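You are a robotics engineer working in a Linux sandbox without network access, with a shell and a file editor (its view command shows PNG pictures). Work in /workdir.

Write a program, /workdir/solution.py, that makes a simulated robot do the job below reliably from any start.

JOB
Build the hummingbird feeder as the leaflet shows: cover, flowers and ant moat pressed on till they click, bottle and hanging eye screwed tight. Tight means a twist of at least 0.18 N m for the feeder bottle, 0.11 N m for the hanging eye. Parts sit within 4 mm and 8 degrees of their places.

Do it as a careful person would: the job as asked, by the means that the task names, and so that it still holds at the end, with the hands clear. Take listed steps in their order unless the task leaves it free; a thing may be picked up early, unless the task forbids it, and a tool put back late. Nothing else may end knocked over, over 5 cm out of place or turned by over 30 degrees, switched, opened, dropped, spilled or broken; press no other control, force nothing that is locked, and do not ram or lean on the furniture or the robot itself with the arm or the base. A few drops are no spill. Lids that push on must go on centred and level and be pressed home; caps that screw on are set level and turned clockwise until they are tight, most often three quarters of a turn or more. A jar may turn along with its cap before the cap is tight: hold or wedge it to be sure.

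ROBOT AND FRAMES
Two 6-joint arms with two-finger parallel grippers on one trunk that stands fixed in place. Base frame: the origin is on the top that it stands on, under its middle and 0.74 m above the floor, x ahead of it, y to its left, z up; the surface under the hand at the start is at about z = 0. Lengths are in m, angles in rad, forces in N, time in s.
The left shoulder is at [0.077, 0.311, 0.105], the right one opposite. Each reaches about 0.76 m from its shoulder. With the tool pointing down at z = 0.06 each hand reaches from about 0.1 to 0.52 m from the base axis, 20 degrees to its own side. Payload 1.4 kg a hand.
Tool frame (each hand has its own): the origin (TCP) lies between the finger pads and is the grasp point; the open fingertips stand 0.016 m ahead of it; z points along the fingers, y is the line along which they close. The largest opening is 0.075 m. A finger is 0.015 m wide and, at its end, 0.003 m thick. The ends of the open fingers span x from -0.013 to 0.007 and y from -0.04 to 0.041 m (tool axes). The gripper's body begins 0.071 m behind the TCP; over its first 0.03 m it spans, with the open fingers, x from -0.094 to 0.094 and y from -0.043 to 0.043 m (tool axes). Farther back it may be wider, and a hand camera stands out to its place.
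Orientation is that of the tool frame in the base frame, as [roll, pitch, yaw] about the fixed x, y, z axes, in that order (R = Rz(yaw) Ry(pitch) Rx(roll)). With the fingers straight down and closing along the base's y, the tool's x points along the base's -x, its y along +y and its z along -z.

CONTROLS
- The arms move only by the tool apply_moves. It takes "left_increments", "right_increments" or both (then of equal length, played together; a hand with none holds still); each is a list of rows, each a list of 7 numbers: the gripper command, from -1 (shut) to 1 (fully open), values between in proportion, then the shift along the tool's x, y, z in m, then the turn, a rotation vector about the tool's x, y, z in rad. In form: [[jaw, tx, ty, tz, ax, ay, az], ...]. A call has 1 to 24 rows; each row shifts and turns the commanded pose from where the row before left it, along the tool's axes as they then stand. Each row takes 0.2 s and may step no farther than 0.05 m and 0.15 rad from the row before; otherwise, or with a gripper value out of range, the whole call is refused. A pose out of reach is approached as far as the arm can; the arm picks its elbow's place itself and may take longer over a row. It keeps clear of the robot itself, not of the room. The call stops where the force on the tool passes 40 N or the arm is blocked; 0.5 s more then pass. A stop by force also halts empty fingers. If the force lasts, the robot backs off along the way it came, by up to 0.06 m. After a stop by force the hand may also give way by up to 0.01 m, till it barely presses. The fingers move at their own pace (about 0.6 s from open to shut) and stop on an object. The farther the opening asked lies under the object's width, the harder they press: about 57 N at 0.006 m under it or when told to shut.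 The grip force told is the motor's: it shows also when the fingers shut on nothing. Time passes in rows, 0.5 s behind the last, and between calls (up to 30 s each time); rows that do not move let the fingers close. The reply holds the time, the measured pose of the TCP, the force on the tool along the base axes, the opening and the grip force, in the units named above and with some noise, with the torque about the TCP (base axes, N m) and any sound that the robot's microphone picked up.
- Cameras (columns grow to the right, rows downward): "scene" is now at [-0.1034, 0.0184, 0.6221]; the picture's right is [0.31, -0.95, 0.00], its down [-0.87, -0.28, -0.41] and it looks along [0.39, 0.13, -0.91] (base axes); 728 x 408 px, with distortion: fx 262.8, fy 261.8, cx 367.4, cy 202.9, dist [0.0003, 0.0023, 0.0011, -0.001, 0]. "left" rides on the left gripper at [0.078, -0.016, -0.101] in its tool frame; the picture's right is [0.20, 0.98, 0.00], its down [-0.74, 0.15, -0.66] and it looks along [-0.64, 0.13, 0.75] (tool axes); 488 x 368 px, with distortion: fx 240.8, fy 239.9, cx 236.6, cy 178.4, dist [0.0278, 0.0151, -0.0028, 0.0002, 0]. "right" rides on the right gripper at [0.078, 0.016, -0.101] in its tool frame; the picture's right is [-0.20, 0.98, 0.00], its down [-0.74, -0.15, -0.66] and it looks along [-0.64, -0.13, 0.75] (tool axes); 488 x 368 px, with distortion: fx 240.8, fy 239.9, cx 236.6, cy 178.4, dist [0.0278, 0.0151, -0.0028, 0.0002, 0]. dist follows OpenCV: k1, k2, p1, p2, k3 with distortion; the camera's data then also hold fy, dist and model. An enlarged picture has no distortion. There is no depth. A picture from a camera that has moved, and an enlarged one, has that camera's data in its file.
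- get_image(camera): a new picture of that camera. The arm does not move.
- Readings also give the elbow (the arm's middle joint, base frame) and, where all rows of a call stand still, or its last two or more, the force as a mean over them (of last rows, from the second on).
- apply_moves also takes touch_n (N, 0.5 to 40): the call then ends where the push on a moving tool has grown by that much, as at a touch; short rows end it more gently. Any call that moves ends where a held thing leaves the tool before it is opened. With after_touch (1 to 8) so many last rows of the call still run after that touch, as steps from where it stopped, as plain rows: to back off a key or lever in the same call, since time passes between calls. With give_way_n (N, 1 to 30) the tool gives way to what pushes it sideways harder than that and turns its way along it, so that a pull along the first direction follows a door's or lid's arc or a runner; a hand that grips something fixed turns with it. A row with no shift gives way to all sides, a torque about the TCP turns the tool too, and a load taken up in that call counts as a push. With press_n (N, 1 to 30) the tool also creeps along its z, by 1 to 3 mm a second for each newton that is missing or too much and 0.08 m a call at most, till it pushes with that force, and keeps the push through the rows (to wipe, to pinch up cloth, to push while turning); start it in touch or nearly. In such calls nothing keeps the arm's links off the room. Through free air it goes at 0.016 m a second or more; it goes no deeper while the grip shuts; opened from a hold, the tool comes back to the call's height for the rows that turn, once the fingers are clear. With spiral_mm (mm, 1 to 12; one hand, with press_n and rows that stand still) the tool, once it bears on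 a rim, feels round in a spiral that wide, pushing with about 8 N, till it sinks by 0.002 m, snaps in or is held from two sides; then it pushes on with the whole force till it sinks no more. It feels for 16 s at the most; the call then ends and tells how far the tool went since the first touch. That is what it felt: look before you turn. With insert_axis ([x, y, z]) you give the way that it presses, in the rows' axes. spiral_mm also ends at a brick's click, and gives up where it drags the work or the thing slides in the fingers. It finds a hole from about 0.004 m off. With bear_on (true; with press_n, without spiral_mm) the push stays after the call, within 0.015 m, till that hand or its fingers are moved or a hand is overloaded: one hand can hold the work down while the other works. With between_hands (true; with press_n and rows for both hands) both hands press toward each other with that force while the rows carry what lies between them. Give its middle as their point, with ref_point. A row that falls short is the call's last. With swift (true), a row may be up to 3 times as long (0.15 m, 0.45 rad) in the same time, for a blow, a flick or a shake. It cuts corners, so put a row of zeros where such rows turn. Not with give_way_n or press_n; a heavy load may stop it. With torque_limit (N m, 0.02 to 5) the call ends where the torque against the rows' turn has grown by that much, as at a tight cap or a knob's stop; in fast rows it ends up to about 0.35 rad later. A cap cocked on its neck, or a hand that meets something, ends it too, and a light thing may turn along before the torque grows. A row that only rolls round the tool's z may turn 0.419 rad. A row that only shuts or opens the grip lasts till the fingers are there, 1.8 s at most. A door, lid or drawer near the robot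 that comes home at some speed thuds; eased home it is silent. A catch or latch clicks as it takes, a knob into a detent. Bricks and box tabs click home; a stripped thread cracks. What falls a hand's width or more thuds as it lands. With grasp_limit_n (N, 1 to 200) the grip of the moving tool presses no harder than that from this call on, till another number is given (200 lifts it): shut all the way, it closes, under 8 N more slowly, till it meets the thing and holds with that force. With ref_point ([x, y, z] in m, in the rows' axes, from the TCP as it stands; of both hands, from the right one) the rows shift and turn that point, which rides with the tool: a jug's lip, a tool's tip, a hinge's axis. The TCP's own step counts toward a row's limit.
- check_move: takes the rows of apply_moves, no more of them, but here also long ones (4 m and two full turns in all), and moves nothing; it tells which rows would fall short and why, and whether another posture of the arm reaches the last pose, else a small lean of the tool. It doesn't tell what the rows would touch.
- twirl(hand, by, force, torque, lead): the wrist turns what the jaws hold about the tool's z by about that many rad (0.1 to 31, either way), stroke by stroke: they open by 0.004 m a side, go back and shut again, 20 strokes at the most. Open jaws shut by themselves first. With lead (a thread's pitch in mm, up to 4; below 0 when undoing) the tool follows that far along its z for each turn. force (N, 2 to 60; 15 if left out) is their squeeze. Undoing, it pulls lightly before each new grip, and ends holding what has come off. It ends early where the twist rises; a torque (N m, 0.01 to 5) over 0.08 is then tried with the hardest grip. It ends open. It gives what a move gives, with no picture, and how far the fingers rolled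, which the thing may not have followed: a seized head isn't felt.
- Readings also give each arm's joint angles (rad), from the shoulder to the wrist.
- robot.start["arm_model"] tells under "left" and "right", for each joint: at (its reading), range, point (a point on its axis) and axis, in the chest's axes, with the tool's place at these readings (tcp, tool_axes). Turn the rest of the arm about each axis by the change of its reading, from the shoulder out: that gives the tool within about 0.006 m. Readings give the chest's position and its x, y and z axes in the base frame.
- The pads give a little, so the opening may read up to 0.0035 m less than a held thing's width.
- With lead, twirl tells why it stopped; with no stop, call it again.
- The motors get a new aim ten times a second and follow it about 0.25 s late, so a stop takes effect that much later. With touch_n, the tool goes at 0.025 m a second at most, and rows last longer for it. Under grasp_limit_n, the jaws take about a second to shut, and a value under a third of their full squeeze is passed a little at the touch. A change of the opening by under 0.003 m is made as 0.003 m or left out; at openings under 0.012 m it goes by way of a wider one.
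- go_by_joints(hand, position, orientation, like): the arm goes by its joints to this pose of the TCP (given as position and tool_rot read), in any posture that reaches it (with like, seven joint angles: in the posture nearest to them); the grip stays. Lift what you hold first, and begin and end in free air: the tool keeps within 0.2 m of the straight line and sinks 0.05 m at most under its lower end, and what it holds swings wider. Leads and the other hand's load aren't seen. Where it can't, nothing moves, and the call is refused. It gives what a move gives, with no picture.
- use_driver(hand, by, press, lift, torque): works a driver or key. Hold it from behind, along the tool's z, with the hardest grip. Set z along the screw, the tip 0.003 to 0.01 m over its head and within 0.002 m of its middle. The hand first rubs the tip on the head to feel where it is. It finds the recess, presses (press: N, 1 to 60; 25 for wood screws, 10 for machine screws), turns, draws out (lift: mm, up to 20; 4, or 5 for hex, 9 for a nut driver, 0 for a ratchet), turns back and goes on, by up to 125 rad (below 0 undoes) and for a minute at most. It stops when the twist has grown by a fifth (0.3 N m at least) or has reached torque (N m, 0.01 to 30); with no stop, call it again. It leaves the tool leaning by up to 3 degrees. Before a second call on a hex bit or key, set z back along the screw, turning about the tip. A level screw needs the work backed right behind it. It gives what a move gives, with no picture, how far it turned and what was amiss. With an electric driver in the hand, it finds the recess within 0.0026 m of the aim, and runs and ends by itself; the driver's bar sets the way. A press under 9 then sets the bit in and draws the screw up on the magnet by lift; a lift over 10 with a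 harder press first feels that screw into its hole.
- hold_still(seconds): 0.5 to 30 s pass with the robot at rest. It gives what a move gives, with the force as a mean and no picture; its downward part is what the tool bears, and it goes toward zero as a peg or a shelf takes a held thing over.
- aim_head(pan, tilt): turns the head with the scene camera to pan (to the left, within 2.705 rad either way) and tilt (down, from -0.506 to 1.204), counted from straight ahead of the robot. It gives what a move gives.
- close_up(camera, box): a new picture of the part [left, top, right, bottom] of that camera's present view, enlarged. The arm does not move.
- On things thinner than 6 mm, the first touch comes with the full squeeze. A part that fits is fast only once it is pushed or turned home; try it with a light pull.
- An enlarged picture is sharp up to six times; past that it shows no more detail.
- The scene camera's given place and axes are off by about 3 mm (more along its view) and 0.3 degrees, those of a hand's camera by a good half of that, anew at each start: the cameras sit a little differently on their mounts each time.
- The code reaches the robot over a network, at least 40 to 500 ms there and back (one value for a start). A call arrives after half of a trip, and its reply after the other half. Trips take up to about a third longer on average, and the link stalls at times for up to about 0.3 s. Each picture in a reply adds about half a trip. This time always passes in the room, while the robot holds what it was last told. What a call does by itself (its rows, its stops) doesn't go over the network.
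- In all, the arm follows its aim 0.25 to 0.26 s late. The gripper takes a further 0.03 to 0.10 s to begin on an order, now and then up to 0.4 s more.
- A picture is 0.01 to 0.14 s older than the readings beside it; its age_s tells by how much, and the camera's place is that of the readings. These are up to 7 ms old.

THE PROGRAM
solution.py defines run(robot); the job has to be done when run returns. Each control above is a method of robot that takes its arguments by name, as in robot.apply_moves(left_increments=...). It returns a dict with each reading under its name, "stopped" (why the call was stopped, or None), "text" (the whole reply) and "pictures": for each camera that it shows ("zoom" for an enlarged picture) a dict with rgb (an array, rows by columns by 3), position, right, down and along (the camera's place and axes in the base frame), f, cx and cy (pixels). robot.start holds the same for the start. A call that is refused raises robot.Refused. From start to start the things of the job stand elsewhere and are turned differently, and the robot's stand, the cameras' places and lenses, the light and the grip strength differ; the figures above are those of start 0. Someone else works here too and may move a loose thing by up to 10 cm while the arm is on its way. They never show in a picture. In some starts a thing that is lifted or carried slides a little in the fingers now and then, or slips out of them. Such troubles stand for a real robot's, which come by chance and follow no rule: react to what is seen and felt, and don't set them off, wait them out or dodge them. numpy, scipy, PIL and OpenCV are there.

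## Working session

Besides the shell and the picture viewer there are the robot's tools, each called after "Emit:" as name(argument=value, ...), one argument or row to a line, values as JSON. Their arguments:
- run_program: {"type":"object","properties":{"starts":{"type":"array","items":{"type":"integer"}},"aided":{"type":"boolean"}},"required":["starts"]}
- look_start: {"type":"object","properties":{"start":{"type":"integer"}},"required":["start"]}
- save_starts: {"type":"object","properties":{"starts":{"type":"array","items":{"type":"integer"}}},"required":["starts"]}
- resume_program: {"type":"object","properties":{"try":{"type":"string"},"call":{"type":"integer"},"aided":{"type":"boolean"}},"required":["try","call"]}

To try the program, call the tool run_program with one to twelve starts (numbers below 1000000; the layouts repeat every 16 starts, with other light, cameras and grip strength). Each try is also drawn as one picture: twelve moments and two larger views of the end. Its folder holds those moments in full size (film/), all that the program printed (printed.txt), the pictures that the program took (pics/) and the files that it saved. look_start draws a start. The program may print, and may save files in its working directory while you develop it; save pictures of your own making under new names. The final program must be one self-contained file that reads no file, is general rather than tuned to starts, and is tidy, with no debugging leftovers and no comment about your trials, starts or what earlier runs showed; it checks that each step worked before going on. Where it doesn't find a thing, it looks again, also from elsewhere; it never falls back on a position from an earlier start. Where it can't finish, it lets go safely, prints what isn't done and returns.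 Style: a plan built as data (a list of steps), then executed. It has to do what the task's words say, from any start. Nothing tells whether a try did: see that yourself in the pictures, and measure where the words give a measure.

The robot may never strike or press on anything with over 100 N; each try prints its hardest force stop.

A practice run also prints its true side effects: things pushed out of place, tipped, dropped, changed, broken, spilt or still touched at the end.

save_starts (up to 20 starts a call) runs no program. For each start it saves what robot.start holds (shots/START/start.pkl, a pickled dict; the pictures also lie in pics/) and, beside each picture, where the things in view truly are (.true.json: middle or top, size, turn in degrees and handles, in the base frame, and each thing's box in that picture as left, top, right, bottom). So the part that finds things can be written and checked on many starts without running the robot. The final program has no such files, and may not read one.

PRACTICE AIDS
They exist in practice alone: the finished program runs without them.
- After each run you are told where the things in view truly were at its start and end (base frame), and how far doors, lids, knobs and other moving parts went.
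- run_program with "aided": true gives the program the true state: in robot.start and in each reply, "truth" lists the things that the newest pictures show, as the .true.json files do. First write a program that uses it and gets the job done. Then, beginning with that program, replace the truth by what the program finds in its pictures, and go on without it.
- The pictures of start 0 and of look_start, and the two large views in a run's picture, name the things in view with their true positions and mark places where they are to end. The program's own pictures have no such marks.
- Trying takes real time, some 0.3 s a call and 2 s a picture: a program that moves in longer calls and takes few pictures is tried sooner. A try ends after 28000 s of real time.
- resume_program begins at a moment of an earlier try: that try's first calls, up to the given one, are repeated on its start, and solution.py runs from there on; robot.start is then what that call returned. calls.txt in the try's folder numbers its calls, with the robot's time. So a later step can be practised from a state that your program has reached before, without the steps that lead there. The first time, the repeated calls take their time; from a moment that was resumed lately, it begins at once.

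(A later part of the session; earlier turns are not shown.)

```bash
cd /workdir; cat src/e_arm.py src/f_sight.py
```

```text
from d_belief import *  # BUILD


# --------------------------------------------------------------------------------------
# An arm: its kinematics, the errors of its readings, and moves that allow for joint friction
# --------------------------------------------------------------------------------------

LINKS = np.array([(0, 0, 0), (0.02, 0, 0.105), (0, 0, 0.264), (0, 0, 0.2523), (0, 0, 0.074), (0, 0, 0)])
JOINT_AXES = np.eye(3)[[2, 1, 1, 1, 0, 2]]
WRIST_TO_TCP = pose([0.044, 0, 0.1663])
JOINT_RANGES = np.array([(-2.55, 2.55), (-0.85, 2.059), (0.3, 2.814), (-1.296, 1.776), (-1.3, 1.3), (-2.059, 2.059)])
STIFFNESS = np.array([80.0, 80, 80, 10, 10, 10])
MASSES = [(1, 1.2, (0, 0, 0.132)), (2, 0.85, (0, 0, 0.126)), (3, 0.5, (0, 0, 0.044)), (5, 1.0, (0.004, 0, 0.056))]
USUAL_WEIGHT = np.array([0, -6.3, -4.7, 0, 0, 0])
USUAL_DRAG = np.array([[0] * 6, [0] * 6, [9, 20, 15, 13, 16, 16], [0, 3, 3, 0, 0, 0]]) / 1000
SLIP_STEP = 0.006  # a joint sticks, so it cannot be moved by less than this (rad)


class Failure(Exception):
    """A part of the job did not work out."""


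def link_frames(base, joints):
    """The frames of the six links and of the tool, for joint angles of any leading shape."""
    joints = np.asarray(joints, float)
    frames, T = [], base
    for i, (shift, axis) in enumerate(zip(LINKS, JOINT_AXES)):
        K, angle = np.pad(skew(axis), (0, 1)), joints[..., i, None, None]
        T = T @ (pose(shift) + np.sin(angle) * K + (1 - np.cos(angle)) * (K @ K))
        frames.append(T)
    return np.stack(frames + [T @ WRIST_TO_TCP], -3)


def joint_motions(frames, point):
    """How a point on the tool shifts, and the tool turns, with each joint."""
    axes = np.einsum("jab,jb->ja", frames[:6, :3, :3], JOINT_AXES)
    return np.vstack([np.cross(axes, point - frames[:6, :3, 3]).T, axes.T])


def leeway(joints):
    """How far the joints are from the nearest end of their ranges."""
    return np.minimum(joints - JOINT_RANGES[:, 0], JOINT_RANGES[:, 1] - joints).min(-1)


def camera_pose(data):
    axes = np.array([data["right"], data["down"], data["along"]], float).T
    return pose(data["position"], Rotation.from_matrix(axes).as_matrix())


class Camera(Frame):
    def __init__(self, belief, parent, nominal, spread, name, data):
        super().__init__(belief, parent, nominal, spread)
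        self.name, self.f = name, float(data["f"])
        self.middle = np.array([data["cx"], data["cy"]], float)
        self.size = np.array(np.shape(data["rgb"])[1::-1], float)

    def pixels(self, points):
        seen = apply(inv(self.pose), points)
        return seen[..., :2] / np.maximum(seen[..., 2:], 0.01) * self.f + self.middle

    def box(self, points):
        """The smallest box of the picture's proportions that shows the points and is still sharp."""
        pixels = np.clip(self.pixels(points), 0, self.size)
        half = self.size / 2 * np.clip((np.ptp(pixels, axis=0) / self.size).max() * 1.04, 1 / 6, 1)
        middle = np.clip((pixels.min(0) + pixels.max(0)) / 2, half, self.size - half)
        return [int(round(v)) for v in (*(middle - half), *(middle + half))]


class Arm(Frame):
    """The arm's own frame is the end of its linkage. Joint angles are "read" as the motors tell
    them; a "posture" is the joint angles at which a perfect arm has its hand where this one truly is."""

    STRAY = deviations(0.6, 0.6, 0.17, 0.17)

    def __init__(self, belief, name, start):
        self.name = name
        self.base = pose([*np.add(start["arm_model"][name]["point"][0], start["chest position"])[:2], 0])
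        self.reading = self.solve(self.read_pose(start))
        self.drag, self.ripple = USUAL_DRAG.copy(), np.zeros(6)
        self.doubt = np.diag(np.repeat([0, 0.004, 0.002, 0.004, 0.0015], 6)) ** 2
        self.lose_aim()
        self.opening = self.jaw = float(start[name + "_grip_width"])
        self.load = self.hold = None
        self.steadying = self.gentle = False
        self.mishaps = []  # postures in which it has failed to take hold
        self.taken_up = np.zeros(6)
        self.errors = belief.add(np.r_[[0.03] * 6, 0, 0.002, 0.002, 0.003, 0.003, 0.003, [0.0015] * 6])
        super().__init__(belief, Frame(belief, None, self.base, deviations(10, 3, 0.9, 0.2)), None, self.STRAY)
        self.hand = Frame(belief, self, np.eye(4), deviations(3, 4, 0.7, 0.7))
        data = start["pictures"][name]
        mount = inv(self.read_pose(start)) @ camera_pose(data)
        self.camera = Camera(belief, self.hand, mount, deviations(2, 2.5, 0.2, 0.2), name, data)

    def read_pose(self, reply):
        turn = Rotation.from_euler("xyz", reply[self.name + "_tool_rot"])
        return pose(reply[self.name + "_position"], turn.as_matrix())

    def lose_aim(self):
        """The robot's commanded pose is unknown, except that it is near the reading."""
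        frames = link_frames(self.base, self.reading)
        J = joint_motions(frames, np.zeros(3))
        self.aim = self.reading.copy()
        self.doubt[:6] = self.doubt[:, :6] = 0
        self.doubt[:6, :6] = J @ J.T * 0.012 ** 2

    def weight(self, reading):
        """The torque of gravity on each joint."""
        frames, weight = link_frames(self.base, reading), np.zeros(6)
        for link, mass, point in MASSES:
            weight[:link + 1] += 9.81 * mass * joint_motions(frames, apply(frames[link], point))[2, :link + 1]
        return weight

    def drag_terms(self, reading):
        weight = self.weight(reading)
        return np.array([np.ones(6), weight - USUAL_WEIGHT, np.ones(6), np.abs(weight) - np.abs(USUAL_WEIGHT)])

    def droop_and_friction(self, reading):
        """How far each joint hangs behind its aim, and how far friction holds it back either way.
        Both grow with the weight on the joint; the ripple holds only near where the joint stands."""
        parts = self.drag * self.drag_terms(reading)
        ripple = self.ripple * np.exp(-np.abs(reading - self.reading) / 0.08)
        return parts[0] + parts[1] + ripple, np.clip(parts[2] + parts[3], 0.005, 0.05)

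    @property
    def strain(self):
        """How hard each motor pulls, as a share of its joint's friction."""
        droop, friction = self.droop_and_friction(self.reading)
        return (self.aim - droop - self.reading) / friction

    def take_reading(self, reply):
        reading = self.solve(self.read_pose(reply))
        self.belief.fade(self.slot, np.exp(-0.04 - norm(reading - self.reading) / 1.5), self.STRAY)
        self.ripple *= np.exp(-np.abs(reading - self.reading) / 0.08)
        self.reading, self.opening = reading, float(reply[self.name + "_grip_width"])
        self.taken_up = np.tanh(2 * self.strain)
        self.force = np.array(reply.get(self.name + "_mean force", reply[self.name + "_ft_force"]), float)
        self.moment = np.array(reply[self.name + "_moment"], float)

    def tool(self, joints):
        return link_frames(self.base, joints)[..., 6, :, :]

    def solve(self, T):
        """The joint angles for tool poses of any leading shape; out of reach they are out of range."""
        x, y, z = np.moveaxis((T @ inv(WRIST_TO_TCP))[..., :3, 3] - self.base[:3, 3], -1, 0)
        swing = np.arctan2(y, x)
        cos, sin = np.cos(swing)[..., None], np.sin(swing)[..., None]
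        ahead, aside = cos * T[..., 0, :3] + sin * T[..., 1, :3], cos * T[..., 1, :3] - sin * T[..., 0, :3]
        pitch = np.arctan2(ahead[..., 2], T[..., 2, 2]) % (2 * np.pi)
        upper, fore, wrist = LINKS[2:5, 2]
        out, up = np.hypot(x, y) - LINKS[1, 0] - wrist * np.sin(pitch), z - LINKS[1, 2] - wrist * np.cos(pitch)
        elbow = np.arccos(np.clip((out ** 2 + up ** 2 - upper ** 2 - fore ** 2) / (2 * upper * fore), -1, 1))
        shoulder = np.arctan2(out, up) - np.arctan2(fore * np.sin(elbow), upper + fore * np.cos(elbow))
        return np.stack([swing, shoulder, elbow, pitch - shoulder - elbow, -np.arcsin(np.clip(aside[..., 2], -1, 1)),
                         np.arctan2(aside[..., 0], aside[..., 1])], -1)

    def error_terms(self, reading):
        """Each joint is off by a constant, by a sag under gravity and by its backlash."""
        return np.hstack([np.eye(6), np.diag(self.weight(reading)), -np.diag(self.taken_up)])

    def true_joints(self, reading):
        return reading + self.error_terms(reading) @ self.belief.mean[self.errors]

    def local_at(self, reading):
        return nudge(link_frames(np.eye(4), self.true_joints(reading))[6], self.belief.mean[self.slot])

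    @property
    def local(self):
        return self.local_at(self.reading)

    def jacobian(self, point):
        return joint_motions(link_frames(self.carrier, self.true_joints(self.reading)), point)

    def motion(self):
        M = super().motion()
        M[:, self.errors] = self.jacobian(np.zeros(3)) @ self.error_terms(self.reading)
        return M

    @property
    def posture(self):
        return self.solve(self.hand.pose)

    def readings_for(self, postures):
        readings, offset = [], self.reading - self.posture
        for posture in postures:
            for _ in range(3):
                reached = self.solve(self.carrier @ self.local_at(posture + offset) @ self.hand.local)
                offset = np.clip(offset + posture - reached, -0.2, 0.2)
            readings.append(posture + offset)
        return np.array(readings)

    def aims_along(self, readings):
        """Aims that lead each joint along a path by as much as its friction holds it back, and
        then ease off; also the strain and the reading to be expected at the path's end."""
        strain, backlash, aims = np.clip(self.strain, -0.6, 0.6), self.belief.mean[self.errors][12:], []
        for before, after in zip([self.reading, *readings], readings):
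            droop, friction = self.droop_and_friction(after)
            previous, strain = strain, np.clip(strain + 800 * (after - before), -1, 1)
            if np.abs(strain - previous).max() > 0.8 and (not aims or np.abs(after - before).max() < 0.02):
                aims.append(before + droop + 0.8 * strain * friction)
            expected = after + backlash * (np.tanh(2 * strain) - self.taken_up)
            aims.append(expected + droop + strain * friction)
        return aims + [aims[-1], aims[-1], aims[-1] - 0.4 * strain * friction], strain, expected

    def rows(self, aims):
        """Rows for apply_moves that take the commanded pose through the aims."""
        rows, T, jaw = [], self.tool(self.aim), np.clip(2 * self.jaw / WIDEST - 1, -1, 1)
        for aim in np.clip(aims, JOINT_RANGES[:, 0], JOINT_RANGES[:, 1]):
            whole = gap(T, self.tool(aim))
            count = int(max(norm(whole[:3]) / 0.044, norm(whole[3:]) / 0.135, np.abs(aim - self.aim).max() / 0.14)) + 1
            for following in self.tool(np.linspace(self.aim, aim, count + 1)[1:]):
                step, T = inv(T) @ following, following
                rows.append([float(v) for v in (jaw, *step[:3, 3], *rotvec(step))])
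            self.aim = aim
        return rows

    def learn(self, readings, strain, expected):
        """After a move through free air, correct the commanded pose, the droop and the friction."""
        moved = ((readings[-1] - readings[-6:]) * strain > SLIP_STEP).any(0) & (np.abs(strain) == 1)
        to_joints = np.linalg.inv(joint_motions(link_frames(self.base, self.aim), np.zeros(3)))
        terms = self.drag_terms(self.reading) * [np.ones(6), np.ones(6), strain, strain]
        H = np.hstack([-to_joints, *map(np.diag, terms)])[moved]
        way = 0.1 + norm(np.diff(readings, axis=0)).sum()
        missed = np.clip(expected - self.reading, -0.03, 0.03) * moved
        self.doubt += np.diag(np.repeat([0, 0.0006, 0, 0.0004, 0], 6)) ** 2 * way
        gain = self.doubt @ H.T @ np.linalg.inv(H @ self.doubt @ H.T + np.eye(len(H)) * 0.0035 ** 2)
        change = gain @ missed[moved]
        self.doubt -= gain @ H @ self.doubt
        self.aim, self.drag = self.aim + to_joints @ change[:6], self.drag + change[6:].reshape(4, 6)
from e_arm import *  # BUILD


# --------------------------------------------------------------------------------------
# Looking: finding the parts and measuring where they are
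# --------------------------------------------------------------------------------------

SURE, SURER, CERTAIN = 0.55, 0.68, 0.8  # shares of a shape's edges that a picture bears out
PATCH = 0.1
PATCHES = [np.array([x, y, 0]) for x in (0.08, 0.28, 0.48, 0.68) for y in (-0.3, 0.1, 0.5)]
AS_LAID_OUT = deviations(5, 0.5, 0.3, 8)
AS_FALLEN = deviations(12, 15, 14, 14)


class Sight:
    backdrop = ()  # the leaflet and the wall, each as the planes that bound it
    leaflet_score = 0.0  # how clearly the leaflet has been seen

    def __init__(self, robot):
        self.robot = robot
        self.random = np.random.default_rng(0)
        self.belief = Belief()
        self.arms = [Arm(self.belief, name, robot.start) for name in ("left", "right")]
        self.things = [Thing(self.belief, kind) for kind in KINDS.values() for _ in range(kind.count)]
        data = robot.start["pictures"]["scene"]
        head = Frame(self.belief, None, camera_pose(data), np.zeros(6))
        self.scene = Camera(self.belief, head, np.eye(4), deviations(3, 5, 0.3, 0.3), "scene", data)

    def all(self, name):
        return [thing for thing in self.things if thing.name == name]

    def missing(self, name=None):
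        return [thing for thing in self.things if not thing.found and name in (None, thing.name)]

    def besides(self, *some):
        """The things that are found, except for some."""
        return [thing for thing in self.things if thing.found and thing not in some]

    def other(self, arm):
        return self.arms[arm is self.arms[0]]

    def snap(self, camera, points):
        data = self.robot.close_up(camera=camera.name, box=camera.box(points))["pictures"]["zoom"]
        if camera is self.scene:
            camera.parent.nominal = camera_pose(data)
        return Picture(data)

    def snap_thing(self, camera, thing):
        margin = 3 * MM + 2.5 * np.sqrt(np.trace(thing.spread_from(camera)[:2, :2]) / 2)
        points = apply(thing.pose, thing.shape.edges[::5, :3])
        return self.snap(camera, np.vstack([points + way for way in around(4) @ camera.pose[:3, :3].T * margin]))

    def blockers(self, camera, thing):
        back = inv(camera.pose)
        others = [(other.shape, back @ other.pose) for other in self.besides(thing)]
        if thing.kind.sunk and 2 * MM < thing.pose[2, 3] < BOARD_TOP and lean(thing.pose) < 0.3:
            others.append((BOARD, back @ pose([*thing.pose[:2, 3], 0])))
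        return others + [(gripper_shape(round(arm.opening, 4)), back @ arm.hand.pose) for arm in self.arms]

    def best_fit(self, picture, shape, expected, spread, blockers, tries):
        """The best of several fits that begin at different likely poses."""
        reach = 3 * np.sqrt(np.linalg.eigvalsh(spread[:2, :2])[1])
        wide = 2 * spread + np.diag(deviations(0.3, 0.5, 0.3, 0.3) ** 2)
        close = reach * picture.f / expected[2, 3] < 12
        best = picture.fit(shape, expected, wide, blockers, 0.0 if close else reach)
        for _ in range(tries):
            if best.support > CERTAIN:
                break
            start = nudge(expected, self.random.multivariate_normal(np.zeros(6), wide / 2))
            fit = picture.fit(shape, expected, wide, blockers, 1.3 * reach + MM, start)
            fit = picture.fit(shape, expected, wide, blockers, start=fit.pose)
            if np.abs(gap(fit.pose, best.pose)[:3]).max() < 0.3 * MM and fit.support > SURE:
                return fit
            best = max(best, fit, key=lambda f: f.support * f.count ** 0.3)
        return best

    def take_in(self, picture, camera, frame, shape, fit):
        """Update the belief with a fit; one that comes as a surprise means that the thing has moved."""
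        sight, pixel = fit.pose[:3, 3], fit.pose[2, 3] / picture.f
        coarse = 0.3 * pixel / shape.radius
        noise = np.diag([0.3 * pixel] * 3 + [1.5 * coarse] * 3) ** 2
        noise[:3, :3] += np.outer(sight, sight) * coarse ** 2
        before = self.belief.state()
        surprise = frame.observe(camera, fit, noise)
        if surprise > 30:
            self.belief.restore(before)
            frame.loosen(deviations(1, 1, 1, 1) * np.sqrt(surprise / 30))
            frame.observe(camera, fit, noise)
        DEV.surprise = surprise  # DEV

    def ground(self, thing, place, reach=0.0):
        """The height of the highest other part that stands within reach of a place."""
        cylinders = np.vstack([np.zeros(4)] + [other.bulk() for other in self.besides(thing)])
        return cylinders[norm(cylinders[:, :2] - place[:2]) < cylinders[:, 2] + reach, 3].max(initial=0.0)

    def from_backdrop(self, spheres):
        """The least distance of each set of spheres from the leaflet and the wall."""
        apart = np.ones(spheres.shape[:-1])
        for planes in self.backdrop:
            apart = np.minimum(apart, (spheres[..., :3] @ planes[:, :3].T + planes[:, 3]).max(-1) - spheres[..., 3])
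        return apart.min(-1)

    def can_rest(self, thing, T):
        """Whether a thing at a pose would lie on something, and not within the robot."""
        centre = apply(T, thing.kind.shape.centre)
        top = max(BOARD_TOP, thing.kind.rest * MM, self.ground(thing, centre, thing.kind.shape.radius))
        from_robot = min(norm(centre[:2] - place) for place in [np.zeros(2)] + [arm.base[:2, 3] for arm in self.arms])
        return -18 * MM < thing.bottom(T) < top + 18 * MM and from_robot > 0.06

    def is_printed(self, camera, place):
        """Whether the camera sees the leaflet behind a place, so that a thing there may be only a picture."""
        ray = place - camera.pose[:3, 3]
        return self.leaflet_score and self.from_backdrop(np.array([[*(place - ray * place[2] / ray[2]), 0]])) < 0

    def look(self, camera, thing, tries=3, sure=SURE):
        """Measure a thing where it is expected; tells whether it was seen there."""
        if np.abs(camera.pixels(thing.centre) / camera.size - 0.5).max() > 0.5 + 2 * thing.shape.radius:
            return False
        picture = self.snap_thing(camera, thing)
        expected, spread = thing.seen_from(camera)[0], thing.spread_from(camera)
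        fit = self.best_fit(picture, thing.shape, expected, spread, self.blockers(camera, thing), tries)
        seen = fit.support > sure and fit.count > 30
        DEV.surprise = 0  # DEV
        if seen:
            self.take_in(picture, camera, thing, thing.shape, fit)
        DEV.looked(self, picture, camera, thing, expected, fit, DEV.surprise)  # DEV
        return seen

    def look_around(self, camera, thing):
        """As look, but also for a thing that has shifted or tipped a little."""
        if self.look(camera, thing):
            return True
        before = self.belief.state()
        for spread, tries, sure in ((deviations(2, 2, 4, 4), 8, SURE), (deviations(6, 6, 14, 14), 20, SURER)):
            thing.loosen(spread)
            if self.look(camera, thing, tries, sure):
                return True
        self.belief.restore(before)
        return False

    def look_at_fingers(self, arm):
        """Measure how the camera sits on its hand."""
        shape = gripper_shape(round(arm.opening, 4))
        picture = self.snap(arm.camera, apply(arm.hand.pose, shape.edges[:, :3] + UP * 10 * MM))
        fit = self.best_fit(picture, shape, inv(arm.camera.local), arm.hand.spread_from(arm.camera), (), 4)
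        if fit.support > 0.7:
            self.take_in(picture, arm.camera, arm.hand, shape, fit)
        DEV.note("fingers", arm.name, fit.support, self.belief.mean[arm.camera.slot] / MM)  # DEV
        return fit.support > 0.7

    def candidates(self, camera, picture, kind, middle, reach, step, fallen):
        """Scores and poses, best first, at which a kind of thing may rest with its centre near a place."""
        back, moves = inv(camera.pose), grid(reach, step)
        if kind.shape.plain:
            width = int(2 * kind.shape.radius * picture.f / norm(apply(back, middle))) + 1
            share = cv2.blur(picture.colour(kind.shape.colour) + picture.glare, (width, width))
            pixels = picture.project(apply(back, middle + moves))
            moves = moves[(picture.sample(share, pixels[None])[0] > 0.06) & picture.contains(pixels)]
        board = [(BOARD, back @ pose([*middle[:2], 0]))] if kind.sunk and not fallen else []
        found = []
        for stance in kind.stances((15 if step > MM else 7.5) * DEG, fallen) if len(moves) else []:
            T = pose(middle) @ stance @ pose(-kind.shape.centre)
            score = picture.scores(kind.shape, back @ T, moves @ back[:3, :3].T, step, board)
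            for _ in range(kind.count + 1):
                best = score.argmax()
                found.append((score[best], pose(moves[best]) @ T))
                score = np.where(norm(moves - moves[best]) < kind.shape.radius, 0, score)
        found = [(score, T) for score, T in found if score > 0.1 and not self.is_taken(camera, kind, T)]
        return sorted(found, key=lambda item: -item[0])

    def is_taken(self, camera, kind, T):
        """Whether what the camera sees there is a known thing."""
        eye = camera.pose[:3, 3]
        ray = unit(apply(T, kind.shape.centre) - eye)
        return any(norm(np.cross(thing.centre - eye, ray)) < 15 * MM for thing in self.things
                   if thing.found and (thing.kind.shape.colour == kind.shape.colour or not kind.shape.plain))

    def sighting(self, camera, thing, place, reach, fallen):
        """Look closely whether a thing rests with its centre near a place. Returns the best fit, if
        there is one, with the pose that it began at and its picture."""
        shape, spread, back = thing.kind.shape, AS_FALLEN if fallen else AS_LAID_OUT, inv(camera.pose)
        way_up = (camera.pose[:3, 3] - place) / (camera.pose[2, 3] - place[2])
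        for _ in range(10 * fallen):
            place = place + way_up * 5 * MM * (place[2] - shape.centre[2] < self.ground(thing, place))
        picture = self.snap(camera, place + around(8) @ camera.pose[:3, :3].T * (shape.radius + reach + 7 * MM))
        before, sightings = (thing.parent, thing.nominal, self.belief.state()), []
        steps, tries, rounds, edges = (12, 12, 2, 60) if fallen else (8, 3, 1, 30)
        for _, T in self.candidates(camera, picture, thing.kind, place, reach, reach / steps, fallen)[:tries]:
            for _ in range(rounds):
                thing.place(None, T, spread)
                fit = picture.fit(shape, back @ T, thing.spread_from(camera), self.blockers(camera, thing))
                start, T = T, camera.pose @ fit.pose
            clear = fit.support > (SURER if fallen else SURE) and fit.count > edges
            if clear and self.can_rest(thing, T) and not self.is_taken(camera, thing.kind, T):
                sightings.append((fit, start, picture))
        thing.parent, thing.nominal = before[:2]
        self.belief.restore(before[2])
        DEV.note("recognise", camera.name, thing.name, fallen, place / MM, np.array([10 * s[0].support for s in sightings]))  # DEV
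        sightings or DEV.missed(picture, camera, thing, place)  # DEV
        return sorted(sightings, key=lambda item: item[0].worth)[-1:]

    def recognise(self, camera, things, places, reach, fallen):
        """Find things of one kind at the places, of those given, where they show most clearly."""
        things, sightings = list(things), []
        for place in places:
            if sum(fit.support > CERTAIN for fit, _, _ in sightings) < len(things):
                sightings += self.sighting(camera, things[0], place, reach, fallen)
        for fit, start, picture in sorted(sightings, key=lambda item: -item[0].worth):
            if things and not self.is_taken(camera, things[0].kind, camera.pose @ fit.pose):
                thing = things.pop(0)
                thing.place(None, start, AS_FALLEN if fallen else AS_LAID_OUT)
                thing.found = True
                self.take_in(picture, camera, thing, thing.kind.shape, fit)
                DEV.looked(self, picture, camera, thing, fit.pose, fit, 0)  # DEV

    def search(self, camera, names, patches, fallen=False):
        """Search patches of the table for the things of these names that are not found."""
        found = {name: [] for name in names if self.missing(name)}
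        for middle in patches if found else []:
            halves = middle + around(2, np.pi / 2) * PATCH
            picture = self.snap(camera, np.vstack([half + around(8) * (PATCH + 0.09) for half in halves]))
            for name, half in itertools.product(found, halves):
                kind = KINDS[name]
                height = 25 * MM if fallen else kind.rest * MM + kind.shape.centre[2]
                found[name] += self.candidates(camera, picture, kind, np.r_[half[:2], height], PATCH, 2.5 * MM, fallen)
        for name, scored in found.items():
            places = []
            for _, T in sorted(scored, key=lambda item: -item[0]):
                place = apply(T, KINDS[name].shape.centre)
                if all(norm(place - other) > 20 * MM for other in places) and not self.is_printed(camera, place):
                    places.append(place)
            reach = (15 if fallen else 8) * MM
            self.recognise(camera, self.missing(name), places[:KINDS[name].count + 6], reach, fallen)
```

```bash
cd /workdir; cat src/g_motion.py src/h_setup.py
```

```text
from f_sight import *  # BUILD


# --------------------------------------------------------------------------------------
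# Moving: keeping clear of things, travelling, and fine alignment
# --------------------------------------------------------------------------------------

HEAD_POLE = [(0, 0, 0.06, 0.04), (-0.01, 0, 0.045, 0.8), (-0.06, 0, 0.045, 0.8)]
LOW_THINGS = 25 * MM  # the jig and the parts board are lower than this
FOLDED = np.array([0.0, -0.35, 1.68, 1.4, 0.0, 0.0])
LEANING = np.array([0.0, 0.3, 1.02, 1.62, 0.0, 0.0])
JERKINESS = np.array([1.0, 1.8, 2.2, 1.0, 1.0, 3.0]) / 1000  # how far a joint misses a small step (rad)


def hand_spheres(arm, opening):
    """Spheres (x, y, z, radius) that make up a hand, in its own frame."""
    sections, spheres = np.array(FINGER_SECTIONS), []
    for z in (14, 8, 0, -11, -24, -40, -56):
        x0, x1, inner, outer = [np.interp(z, sections[:, 0], column) for column in sections.T[1:]]
        radius = max(2.0, (outer - inner) / 2)
        spheres += [(x, side * (opening / MM / 2 + (inner + outer) / 2), z, radius)
                    for x in np.linspace(x0 + radius, x1 - radius, 3) for side in (1, -1)]
    spheres += [(x, y * (12 + opening / MM / 2), -84, 24) for x in (-76, -44, -12) for y in (-1, 0, 1)]
    spheres += [(-44, 0, z, 42) for z in (-125, -165, -200)]
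    lens = arm.camera.nominal[:3, 3] / MM
    spheres += [(*(lens + (8, 0, -10)), 22), (50, lens[1], -125, 12), (20, lens[1], -140, 12)]
    return np.array(spheres) * MM


def distances(spheres, cylinders):
    """The least distance of each set of spheres from upright cylinders that stand on the table."""
    aside = np.hypot(*(spheres[..., None, k] - cylinders[:, k] for k in (0, 1))) - cylinders[:, 2]
    above = spheres[..., None, 2] - cylinders[:, 3]
    apart = np.where((aside > 0) & (above > 0), np.hypot(aside, above), np.maximum(aside, above))
    return (apart.min(-1) - spheres[..., 3]).min(-1)


def carried(frames, spheres):
    """Spheres given in a frame, in the base frame for each pose of it."""
    centres = spheres[:, :3] @ np.swapaxes(frames[..., :3, :3], -1, -2) + frames[..., None, :3, 3]
    return np.concatenate([centres, np.broadcast_to(spheres[:, 3:], centres[..., :1].shape)], -1)


class Motion(Sight):
    snaps = 0  # how many snap joints were heard to close, less those heard to come apart

    def link_spheres(self, frames):
        along = np.array([(0, 0, z, 0.04) for z in (0.0, 0.06, 0.12, 0.19, 0.255)])
        return np.concatenate([carried(frames[..., link, :, :], along) for link in (1, 2)], -2)

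    def obstacles(self, arm, without=()):
        cylinders = [HEAD_POLE] + [[(*arm.base[:2, 3], 0.055, 0.15), (*self.other(arm).base[:2, 3], 0.07, 0.35)]]
        return np.vstack(cylinders + [thing.bulk() for thing in self.besides(arm.load, *without)])

    def keep_out(self, arm, postures, spheres):
        """For each posture, how far the arm is from what the robot refuses, which goes by its
        readings: a hand at the pole, its shoulder or a mounting plate, or a wrist over its own base."""
        frames = link_frames(arm.base, postures + arm.reading - arm.posture)
        zones = [(0, 0, 0.046, 1), (*arm.base[:2, 3], 0.07, 0.15)]
        zones += [(either.base[0, 3], either.base[1, 3] + y, 0.046, 0.058)
                  for either in self.arms for y in (-0.076, 0, 0.076)]
        wrist_out = ((frames[:, 5, :3, 3] - arm.base[:3, 3]) * frames[:, 0, :3, 0]).sum(1)
        return np.minimum(distances(carried(frames[:, 6], spheres), np.array(zones)), wrist_out - 0.05)

    def clearance(self, arm, postures, opening, cylinders, floor=0.0, load=None):
        """For each posture, the least distance of the hand and its load from everything else."""
        frames, spheres = link_frames(arm.base, postures), hand_spheres(arm, opening)
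        allowed = self.keep_out(arm, postures, spheres)
        if load:
            points = load.shape.edges[:, :3]
            points = points[np.unique(np.round(points / 0.012), axis=0, return_index=True)[1]]
            spheres = np.vstack([spheres, np.c_[apply(load.local, points), np.full(len(points), 2 * MM)]])
        spheres, (upper_arm, forearm) = carried(frames[:, 6], spheres), np.split(self.link_spheres(frames), 2, 1)
        bulky = spheres[:, spheres[0, :, 3] > 0.02]
        from_self = norm(bulky[:, :, None, :3] - upper_arm[:, None, :, :3]) - bulky[:, :, None, 3] - 0.04
        both = np.concatenate([spheres, forearm], 1)
        return np.min([distances(both, cylinders), self.from_backdrop(both), from_self.min((1, 2)),
                       (spheres[..., 2] - spheres[..., 3]).min(1) - floor, allowed], 0)

    def hands_apart(self, arm, hands, opening):
        """For each pose of a hand, its least distance from the other hand."""
        other = self.other(arm)
        mine = carried(hands, hand_spheres(arm, opening))
        theirs = carried(other.hand.pose, hand_spheres(other, other.opening))
        return (norm(mine[..., None, :3] - theirs[:, :3]) - mine[..., None, 3] - theirs[:, 3]).min((-1, -2))

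    def route(self, arm, goal):
        """Corner postures of a way to a goal that keeps clear of everything."""
        other = self.other(arm)
        frames = link_frames(other.base, other.posture)
        x, y, z, radius = np.vstack([self.link_spheres(frames), carried(frames[6], hand_spheres(other, WIDEST))[::4]]).T
        cylinders = np.vstack([self.obstacles(arm), np.c_[x, y, radius + 0.02, z + radius]])
        start = arm.posture
        ends = self.clearance(arm, np.array([start, goal]), arm.opening, cylinders, LOW_THINGS, arm.load)

        def rated(corners):
            legs = zip(corners, corners[1:])
            postures = np.vstack([np.linspace(a, b, int(np.abs(b - a).max() / 0.05) + 2) for a, b in legs])
            places = arm.tool(postures)[:, :3, 3]
            wanted = np.min([end + 0.2 * norm(places - place) for end, place in zip(ends, places[[0, -1]])], 0)
            free = self.clearance(arm, postures, arm.opening, cylinders, LOW_THINGS, arm.load)
            lack = np.maximum(np.minimum(wanted, 0.028) - free - 3 * MM, 0)
            return 200 * (lack.max() + lack.mean()) + norm(np.diff(corners, axis=0)).sum(), lack.max(), corners

        direct = np.linspace(start, goal, 4)
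        best = rated(direct)
        shortenings = 20 * (best[1] > 0)
        for _ in range(300):
            corners = best[2].copy()
            if best[1]:
                mostly_up = self.random.normal([0, -0.7, -0.2, 0, 0, 0], 0.5, (2, 6))
                corners[1:3] += mostly_up * self.random.choice([0.05, 0.12, 0.3])
            elif shortenings:
                corners += (direct - corners) * self.random.choice([0, 0, 0.2, 0.5], (4, 6))
                shortenings -= 1
            else:
                break
            corners[1:3] = np.clip(corners[1:3], JOINT_RANGES[:, 0] + 0.14, JOINT_RANGES[:, 1] - 0.14)
            best = min(best, rated(corners), key=lambda item: item[0])
        DEV.note("route", best[0], best[1] / MM, _, level=2)  # DEV
        if best[1] > 0.012:
            raise Failure(f"the {arm.name} arm has no clear way")
        return best[2]

    def play(self, arm, aims, **options):
        """Send aims to the robot; tells whether the call was stopped."""
        rows = arm.rows(aims)
        for first in range(0, len(rows), 24):
            try:
                reply = self.robot.apply_moves(**{arm.name + "_increments": rows[first:first + 24]}, **options)
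            except self.robot.Refused as refusal:
                arm.lose_aim()
                raise Failure(f"the {arm.name} arm refused a move") from refusal
            for either in self.arms:
                either.take_reading(reply)
            heard = str(reply.get("heard"))
            self.snaps += heard.count("snap") - heard.count("pop")
            DEV.played(self, arm, reply)  # DEV
            if reply["stopped"] or "out of reach" in reply["text"]:
                arm.lose_aim()
                return True
        return False

    def follow(self, arm, readings, free=True):
        """Move along a path of joint readings; free tells that nothing will be touched."""
        aims, strain, expected = arm.aims_along(readings)
        start = arm.reading
        if self.play(arm, aims):
            raise Failure(f"the {arm.name} arm was stopped on its way")
        DEV.note("  follow", arm.name, (expected - arm.reading) / MM, "s", strain, "cB", np.array(arm.droop_and_friction(arm.reading)) / MM, level=2)  # DEV
        if free:
            arm.learn(np.vstack([start, readings]), strain, expected)

    def travel(self, arm, goal):
        corners = self.route(arm, goal)
        lengths = np.cumsum([0] + [max(np.abs(b - a).max(), 3 * norm(gap(arm.tool(a), arm.tool(b))[:3])) + 1e-9
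                                   for a, b in zip(corners, corners[1:])])
        count = int(lengths[-1] / 0.1) + 4
        speeds = np.minimum(np.minimum(np.arange(count), np.arange(count)[::-1]) + 0.5, 3)
        along = np.cumsum(speeds) / speeds.sum() * lengths[-1]
        self.follow(arm, arm.readings_for(np.array([np.interp(along, lengths, joint) for joint in corners.T]).T))

    def straight(self, arm, goal, step=6 * MM, free=True):
        """Move the hand along a straight line, as far as the arm can."""
        postures = arm.solve(line_to(arm.hand.pose, goal, step))
        postures = postures[np.cumprod(leeway(postures) > min(0.0, leeway(arm.posture))) > 0]
        if len(postures):
            self.follow(arm, arm.readings_for(postures), free)

    def park(self, arm, swing):
        """Swing an arm outward, out of the scene camera's view and out of the other arm's way."""
        for swing in np.linspace(swing, 0, 8):
            goal = (LEANING if swing > 1.5 else FOLDED) + np.eye(6)[0] * swing * np.sign(arm.base[1, 3])
            if self.clearance(arm, np.linspace(FOLDED, goal, 12), WIDEST, np.array(HEAD_POLE)).min() > 0:
                break
        if np.abs(goal - arm.posture).max() > 0.15:
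            self.travel(arm, goal)

    def trim(self, arm, frame, goal, weights):
        """Work the hand or its load to a goal close by, going by the readings, until the weighted
        error is below one. It uses as few joints as will do, and frees them with short pulses."""
        boost = np.zeros(6)
        for _ in range(8):
            weighted, wanted = weights @ arm.jacobian(frame.pose[:3, 3]), weights @ gap(frame.pose, goal)

            def solution(joints):
                used = weighted * joints
                step = np.linalg.solve(used.T @ used + np.eye(6), used.T @ wanted)
                return np.sum((wanted - used @ step) ** 2) + np.sum((JERKINESS * used) ** 2), step

            left, step = min(map(solution, itertools.product((0, 1), repeat=6)), key=lambda item: item[0])
            if np.abs(wanted).max() < 0.9 or left > wanted @ wanted - 0.7:
                break
            before, way = arm.reading, np.sign(np.round(step, 5))
            if np.abs(step).max() > 2 * SLIP_STEP:
                self.follow(arm, np.array([before + step]))
            else:
                droop, friction = arm.droop_and_friction(before)
                self.play(arm, [before + droop + way * (1.15 * friction + boost) + 1.4 * step, before + droop + step])
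                moved = np.sign(arm.reading - before) * (np.abs(arm.reading - before) > 0.0017)
                boost += 0.002 * np.abs(way) * np.where(moved == way, -1, 1)
                arm.ripple = np.clip(arm.ripple + 0.003 * (way - moved), -0.01, 0.01)
            DEV.note("  trim", wanted, "step", step / MM, "got", (arm.reading - before) / MM, level=1)  # DEV
from g_motion import *  # BUILD


# --------------------------------------------------------------------------------------
# Getting to know the table and the arms
# --------------------------------------------------------------------------------------

# How far the left and the right arm are swung aside, and the head's pan and tilt
LOOKOUTS = [((2.0, 0.0), 0.25, 1.0), ((2.42, 1.2), 0.5, 0.95), ((1.3, -0.3), -0.1, 1.1)]

# Planes (outward normal, offset) from the middle of the leaflet's lower edge, with y pointing to the wall
LEAFLET_PLANES = np.array([(0, -0.866, 0.5, 0), (0, 0, 1, -0.265), (1, 0, 0, -0.21), (-1, 0, 0, -0.21)])
WALL_PLANES = np.array([(0, -1, 0, 0.24)])


class Survey(Motion):
    def stand_up(self, arm):
        """Raise a hand over everything that may be on the table."""
        T = arm.hand.pose
        outward = np.cross(unit((T - arm.base)[:3, 3] * [1, 1, 0]), UP)
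        self.straight(arm, pose([*T[:2, 3], 0.19], rot(0.55 * outward) @ T[:3, :3]), 20 * MM)

    def find_backdrop(self):
        """Find the leaflet behind the row of parts. Until it is seen, all of that side is kept clear of."""
        dish, cover = self.all("dish")[0], self.all("cover")[0]
        if not (dish.found and cover.found) or dish.fitted:
            return
        sides = [pose(dish.centre * [1, 1, 0], UP * (heading(dish.pose) + turn)) for turn in dish.kind.turns()]
        sides.sort(key=lambda side: abs(side[:3, 1] @ (dish.centre - cover.centre)))
        nearest = max(sides[:2], key=lambda side: side[:3, 1] @ dish.centre) @ pose([0, 0.14, 0])
        self.backdrop = self.backdrop or [LEAFLET_PLANES[:2] @ inv(nearest), WALL_PLANES @ inv(nearest)]
        picture = self.snap(self.scene, apply(nearest, list(itertools.product((-0.36, 0.36), (0, 0.2), (0, 0.27)))))
        back, moves = inv(self.scene.pose), grid(0.2, 6 * MM)
        for T in (nearest @ spin(angle * DEG) for angle in range(-20, 21, 2)):
            scores = picture.scores(LEAFLET, back @ T, moves @ back[:3, :3].T, 6 * MM)
            if scores.max() > max(SURE, self.leaflet_score):
                self.leaflet_score = scores.max()
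                self.backdrop[0] = LEAFLET_PLANES @ inv(pose(moves[scores.argmax()]) @ T)
        DEV.note("leaflet", self.leaflet_score, self.backdrop[0] * 100)  # DEV

    def survey(self, after_fall=False):
        """Check every loose thing with the scene camera and search for those that are missing."""
        unchecked = [thing for thing in self.things if thing.found and not thing.parent]
        for lookout in LOOKOUTS:
            swings, pan, tilt = lookout
            for arm, swing in sorted(zip(self.arms, swings), key=lambda item: abs(item[0].hand.pose[1, 3])):
                self.park(arm, swing)
            self.robot.aim_head(pan=pan, tilt=tilt)
            self.snap(self.scene, np.array(PATCHES))
            while unchecked:
                thing = unchecked.pop()
                thing.found = self.look(self.scene, thing) or thing.fitted
            self.search(self.scene, KINDS, PATCHES)
            if after_fall or lookout is LOOKOUTS[-1]:
                self.search(self.scene, KINDS, PATCHES, fallen=True)
            self.find_backdrop()
            if not self.missing():
                return

    def hunt(self, thing):
        """Look for a thing with the hands' cameras, from several sides of where it was last."""
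        for arm in sorted(self.arms, key=lambda arm: norm(thing.centre - arm.base[:3, 3])):
            for posture in [] if arm.load else self.viewpoints(arm, thing, 3):
                self.stand_aside(self.other(arm))
                arm.jaw = WIDEST
                self.travel(arm, posture)
                thing.found = self.look_around(arm.camera, thing)
                self.search(arm.camera, [thing.name], [thing.centre], fallen=True)
                if thing.found:
                    return

    def viewpoints(self, arm, thing, count):
        """Postures, as unlike each other as may be, from which a hand's camera faces a thing."""
        turns = self.random.uniform([-0.3, -0.7, -np.pi], [0.3, 0.3, np.pi], (600, 3))
        hands = np.array([pose(thing.centre) @ spin(z) @ DOWN @ pose(turn=[x, y, 0]) @ pose(UP * -0.115)
                          for x, y, z in turns])
        postures = arm.solve(hands)
        postures = postures[leeway(postures) > 0.12]
        if len(postures):
            postures = postures[self.clearance(arm, postures, WIDEST, self.obstacles(arm), LOW_THINGS) > 0.035]
        chosen = [postures[norm(postures[:, 4:]).argmin()]] if len(postures) else []
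        while 0 < len(chosen) < min(count, len(postures)):
            apart = norm((postures[:, None] - np.array(chosen)) * [1, 1, 1, 1, 2, 0.6]).min(1)
            chosen.append(postures[apart.argmax()])
        return chosen[:1] + sorted(chosen[1:], key=lambda posture: posture[5])

    def calibrate(self, arm):
        """Learn the errors of an arm's readings by looking at the large parts from several sides."""
        seen = 0
        large = sorted(self.all("dish") + self.all("cover"), key=lambda thing: norm(thing.centre - arm.base[:3, 3]))
        for thing, count in zip(large, (4, 2)):
            for posture in self.viewpoints(arm, thing, count):
                self.travel(arm, posture)
                self.look_at_fingers(arm)
                seen += self.look(arm.camera, thing, tries=12)
        DEV.note("calibrated", arm.name, self.belief.mean[arm.errors] / MM, self.belief.mean[arm.parent.slot] / MM, self.belief.mean[arm.hand.slot] / MM)  # DEV
        if seen < 3:
            raise Failure(f"the {arm.name} hand's camera could not make out the dish and the cover")
        self.stand_aside(arm)

    def stand_aside(self, arm):
        self.park(arm, LOOKOUTS[0][0][self.arms.index(arm)])

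    def prepare(self):
        for arm in self.arms:
            self.stand_up(arm)
        self.search(self.scene, ("dish", "cover"), PATCHES)
        self.find_backdrop()
        self.survey()
        for thing in self.all("dish") + self.all("cover"):
            if not thing.found:
                raise Failure(f"the {thing.name} cannot be found")
        for thing in self.things:
            thing.home = thing.centre
        self.all("dish")[0].fitted = True
        DEV.note("missing", [t.name for t in self.things if not t.found])  # DEV
        for arm in self.arms[::-1]:
            self.calibrate(arm)
```

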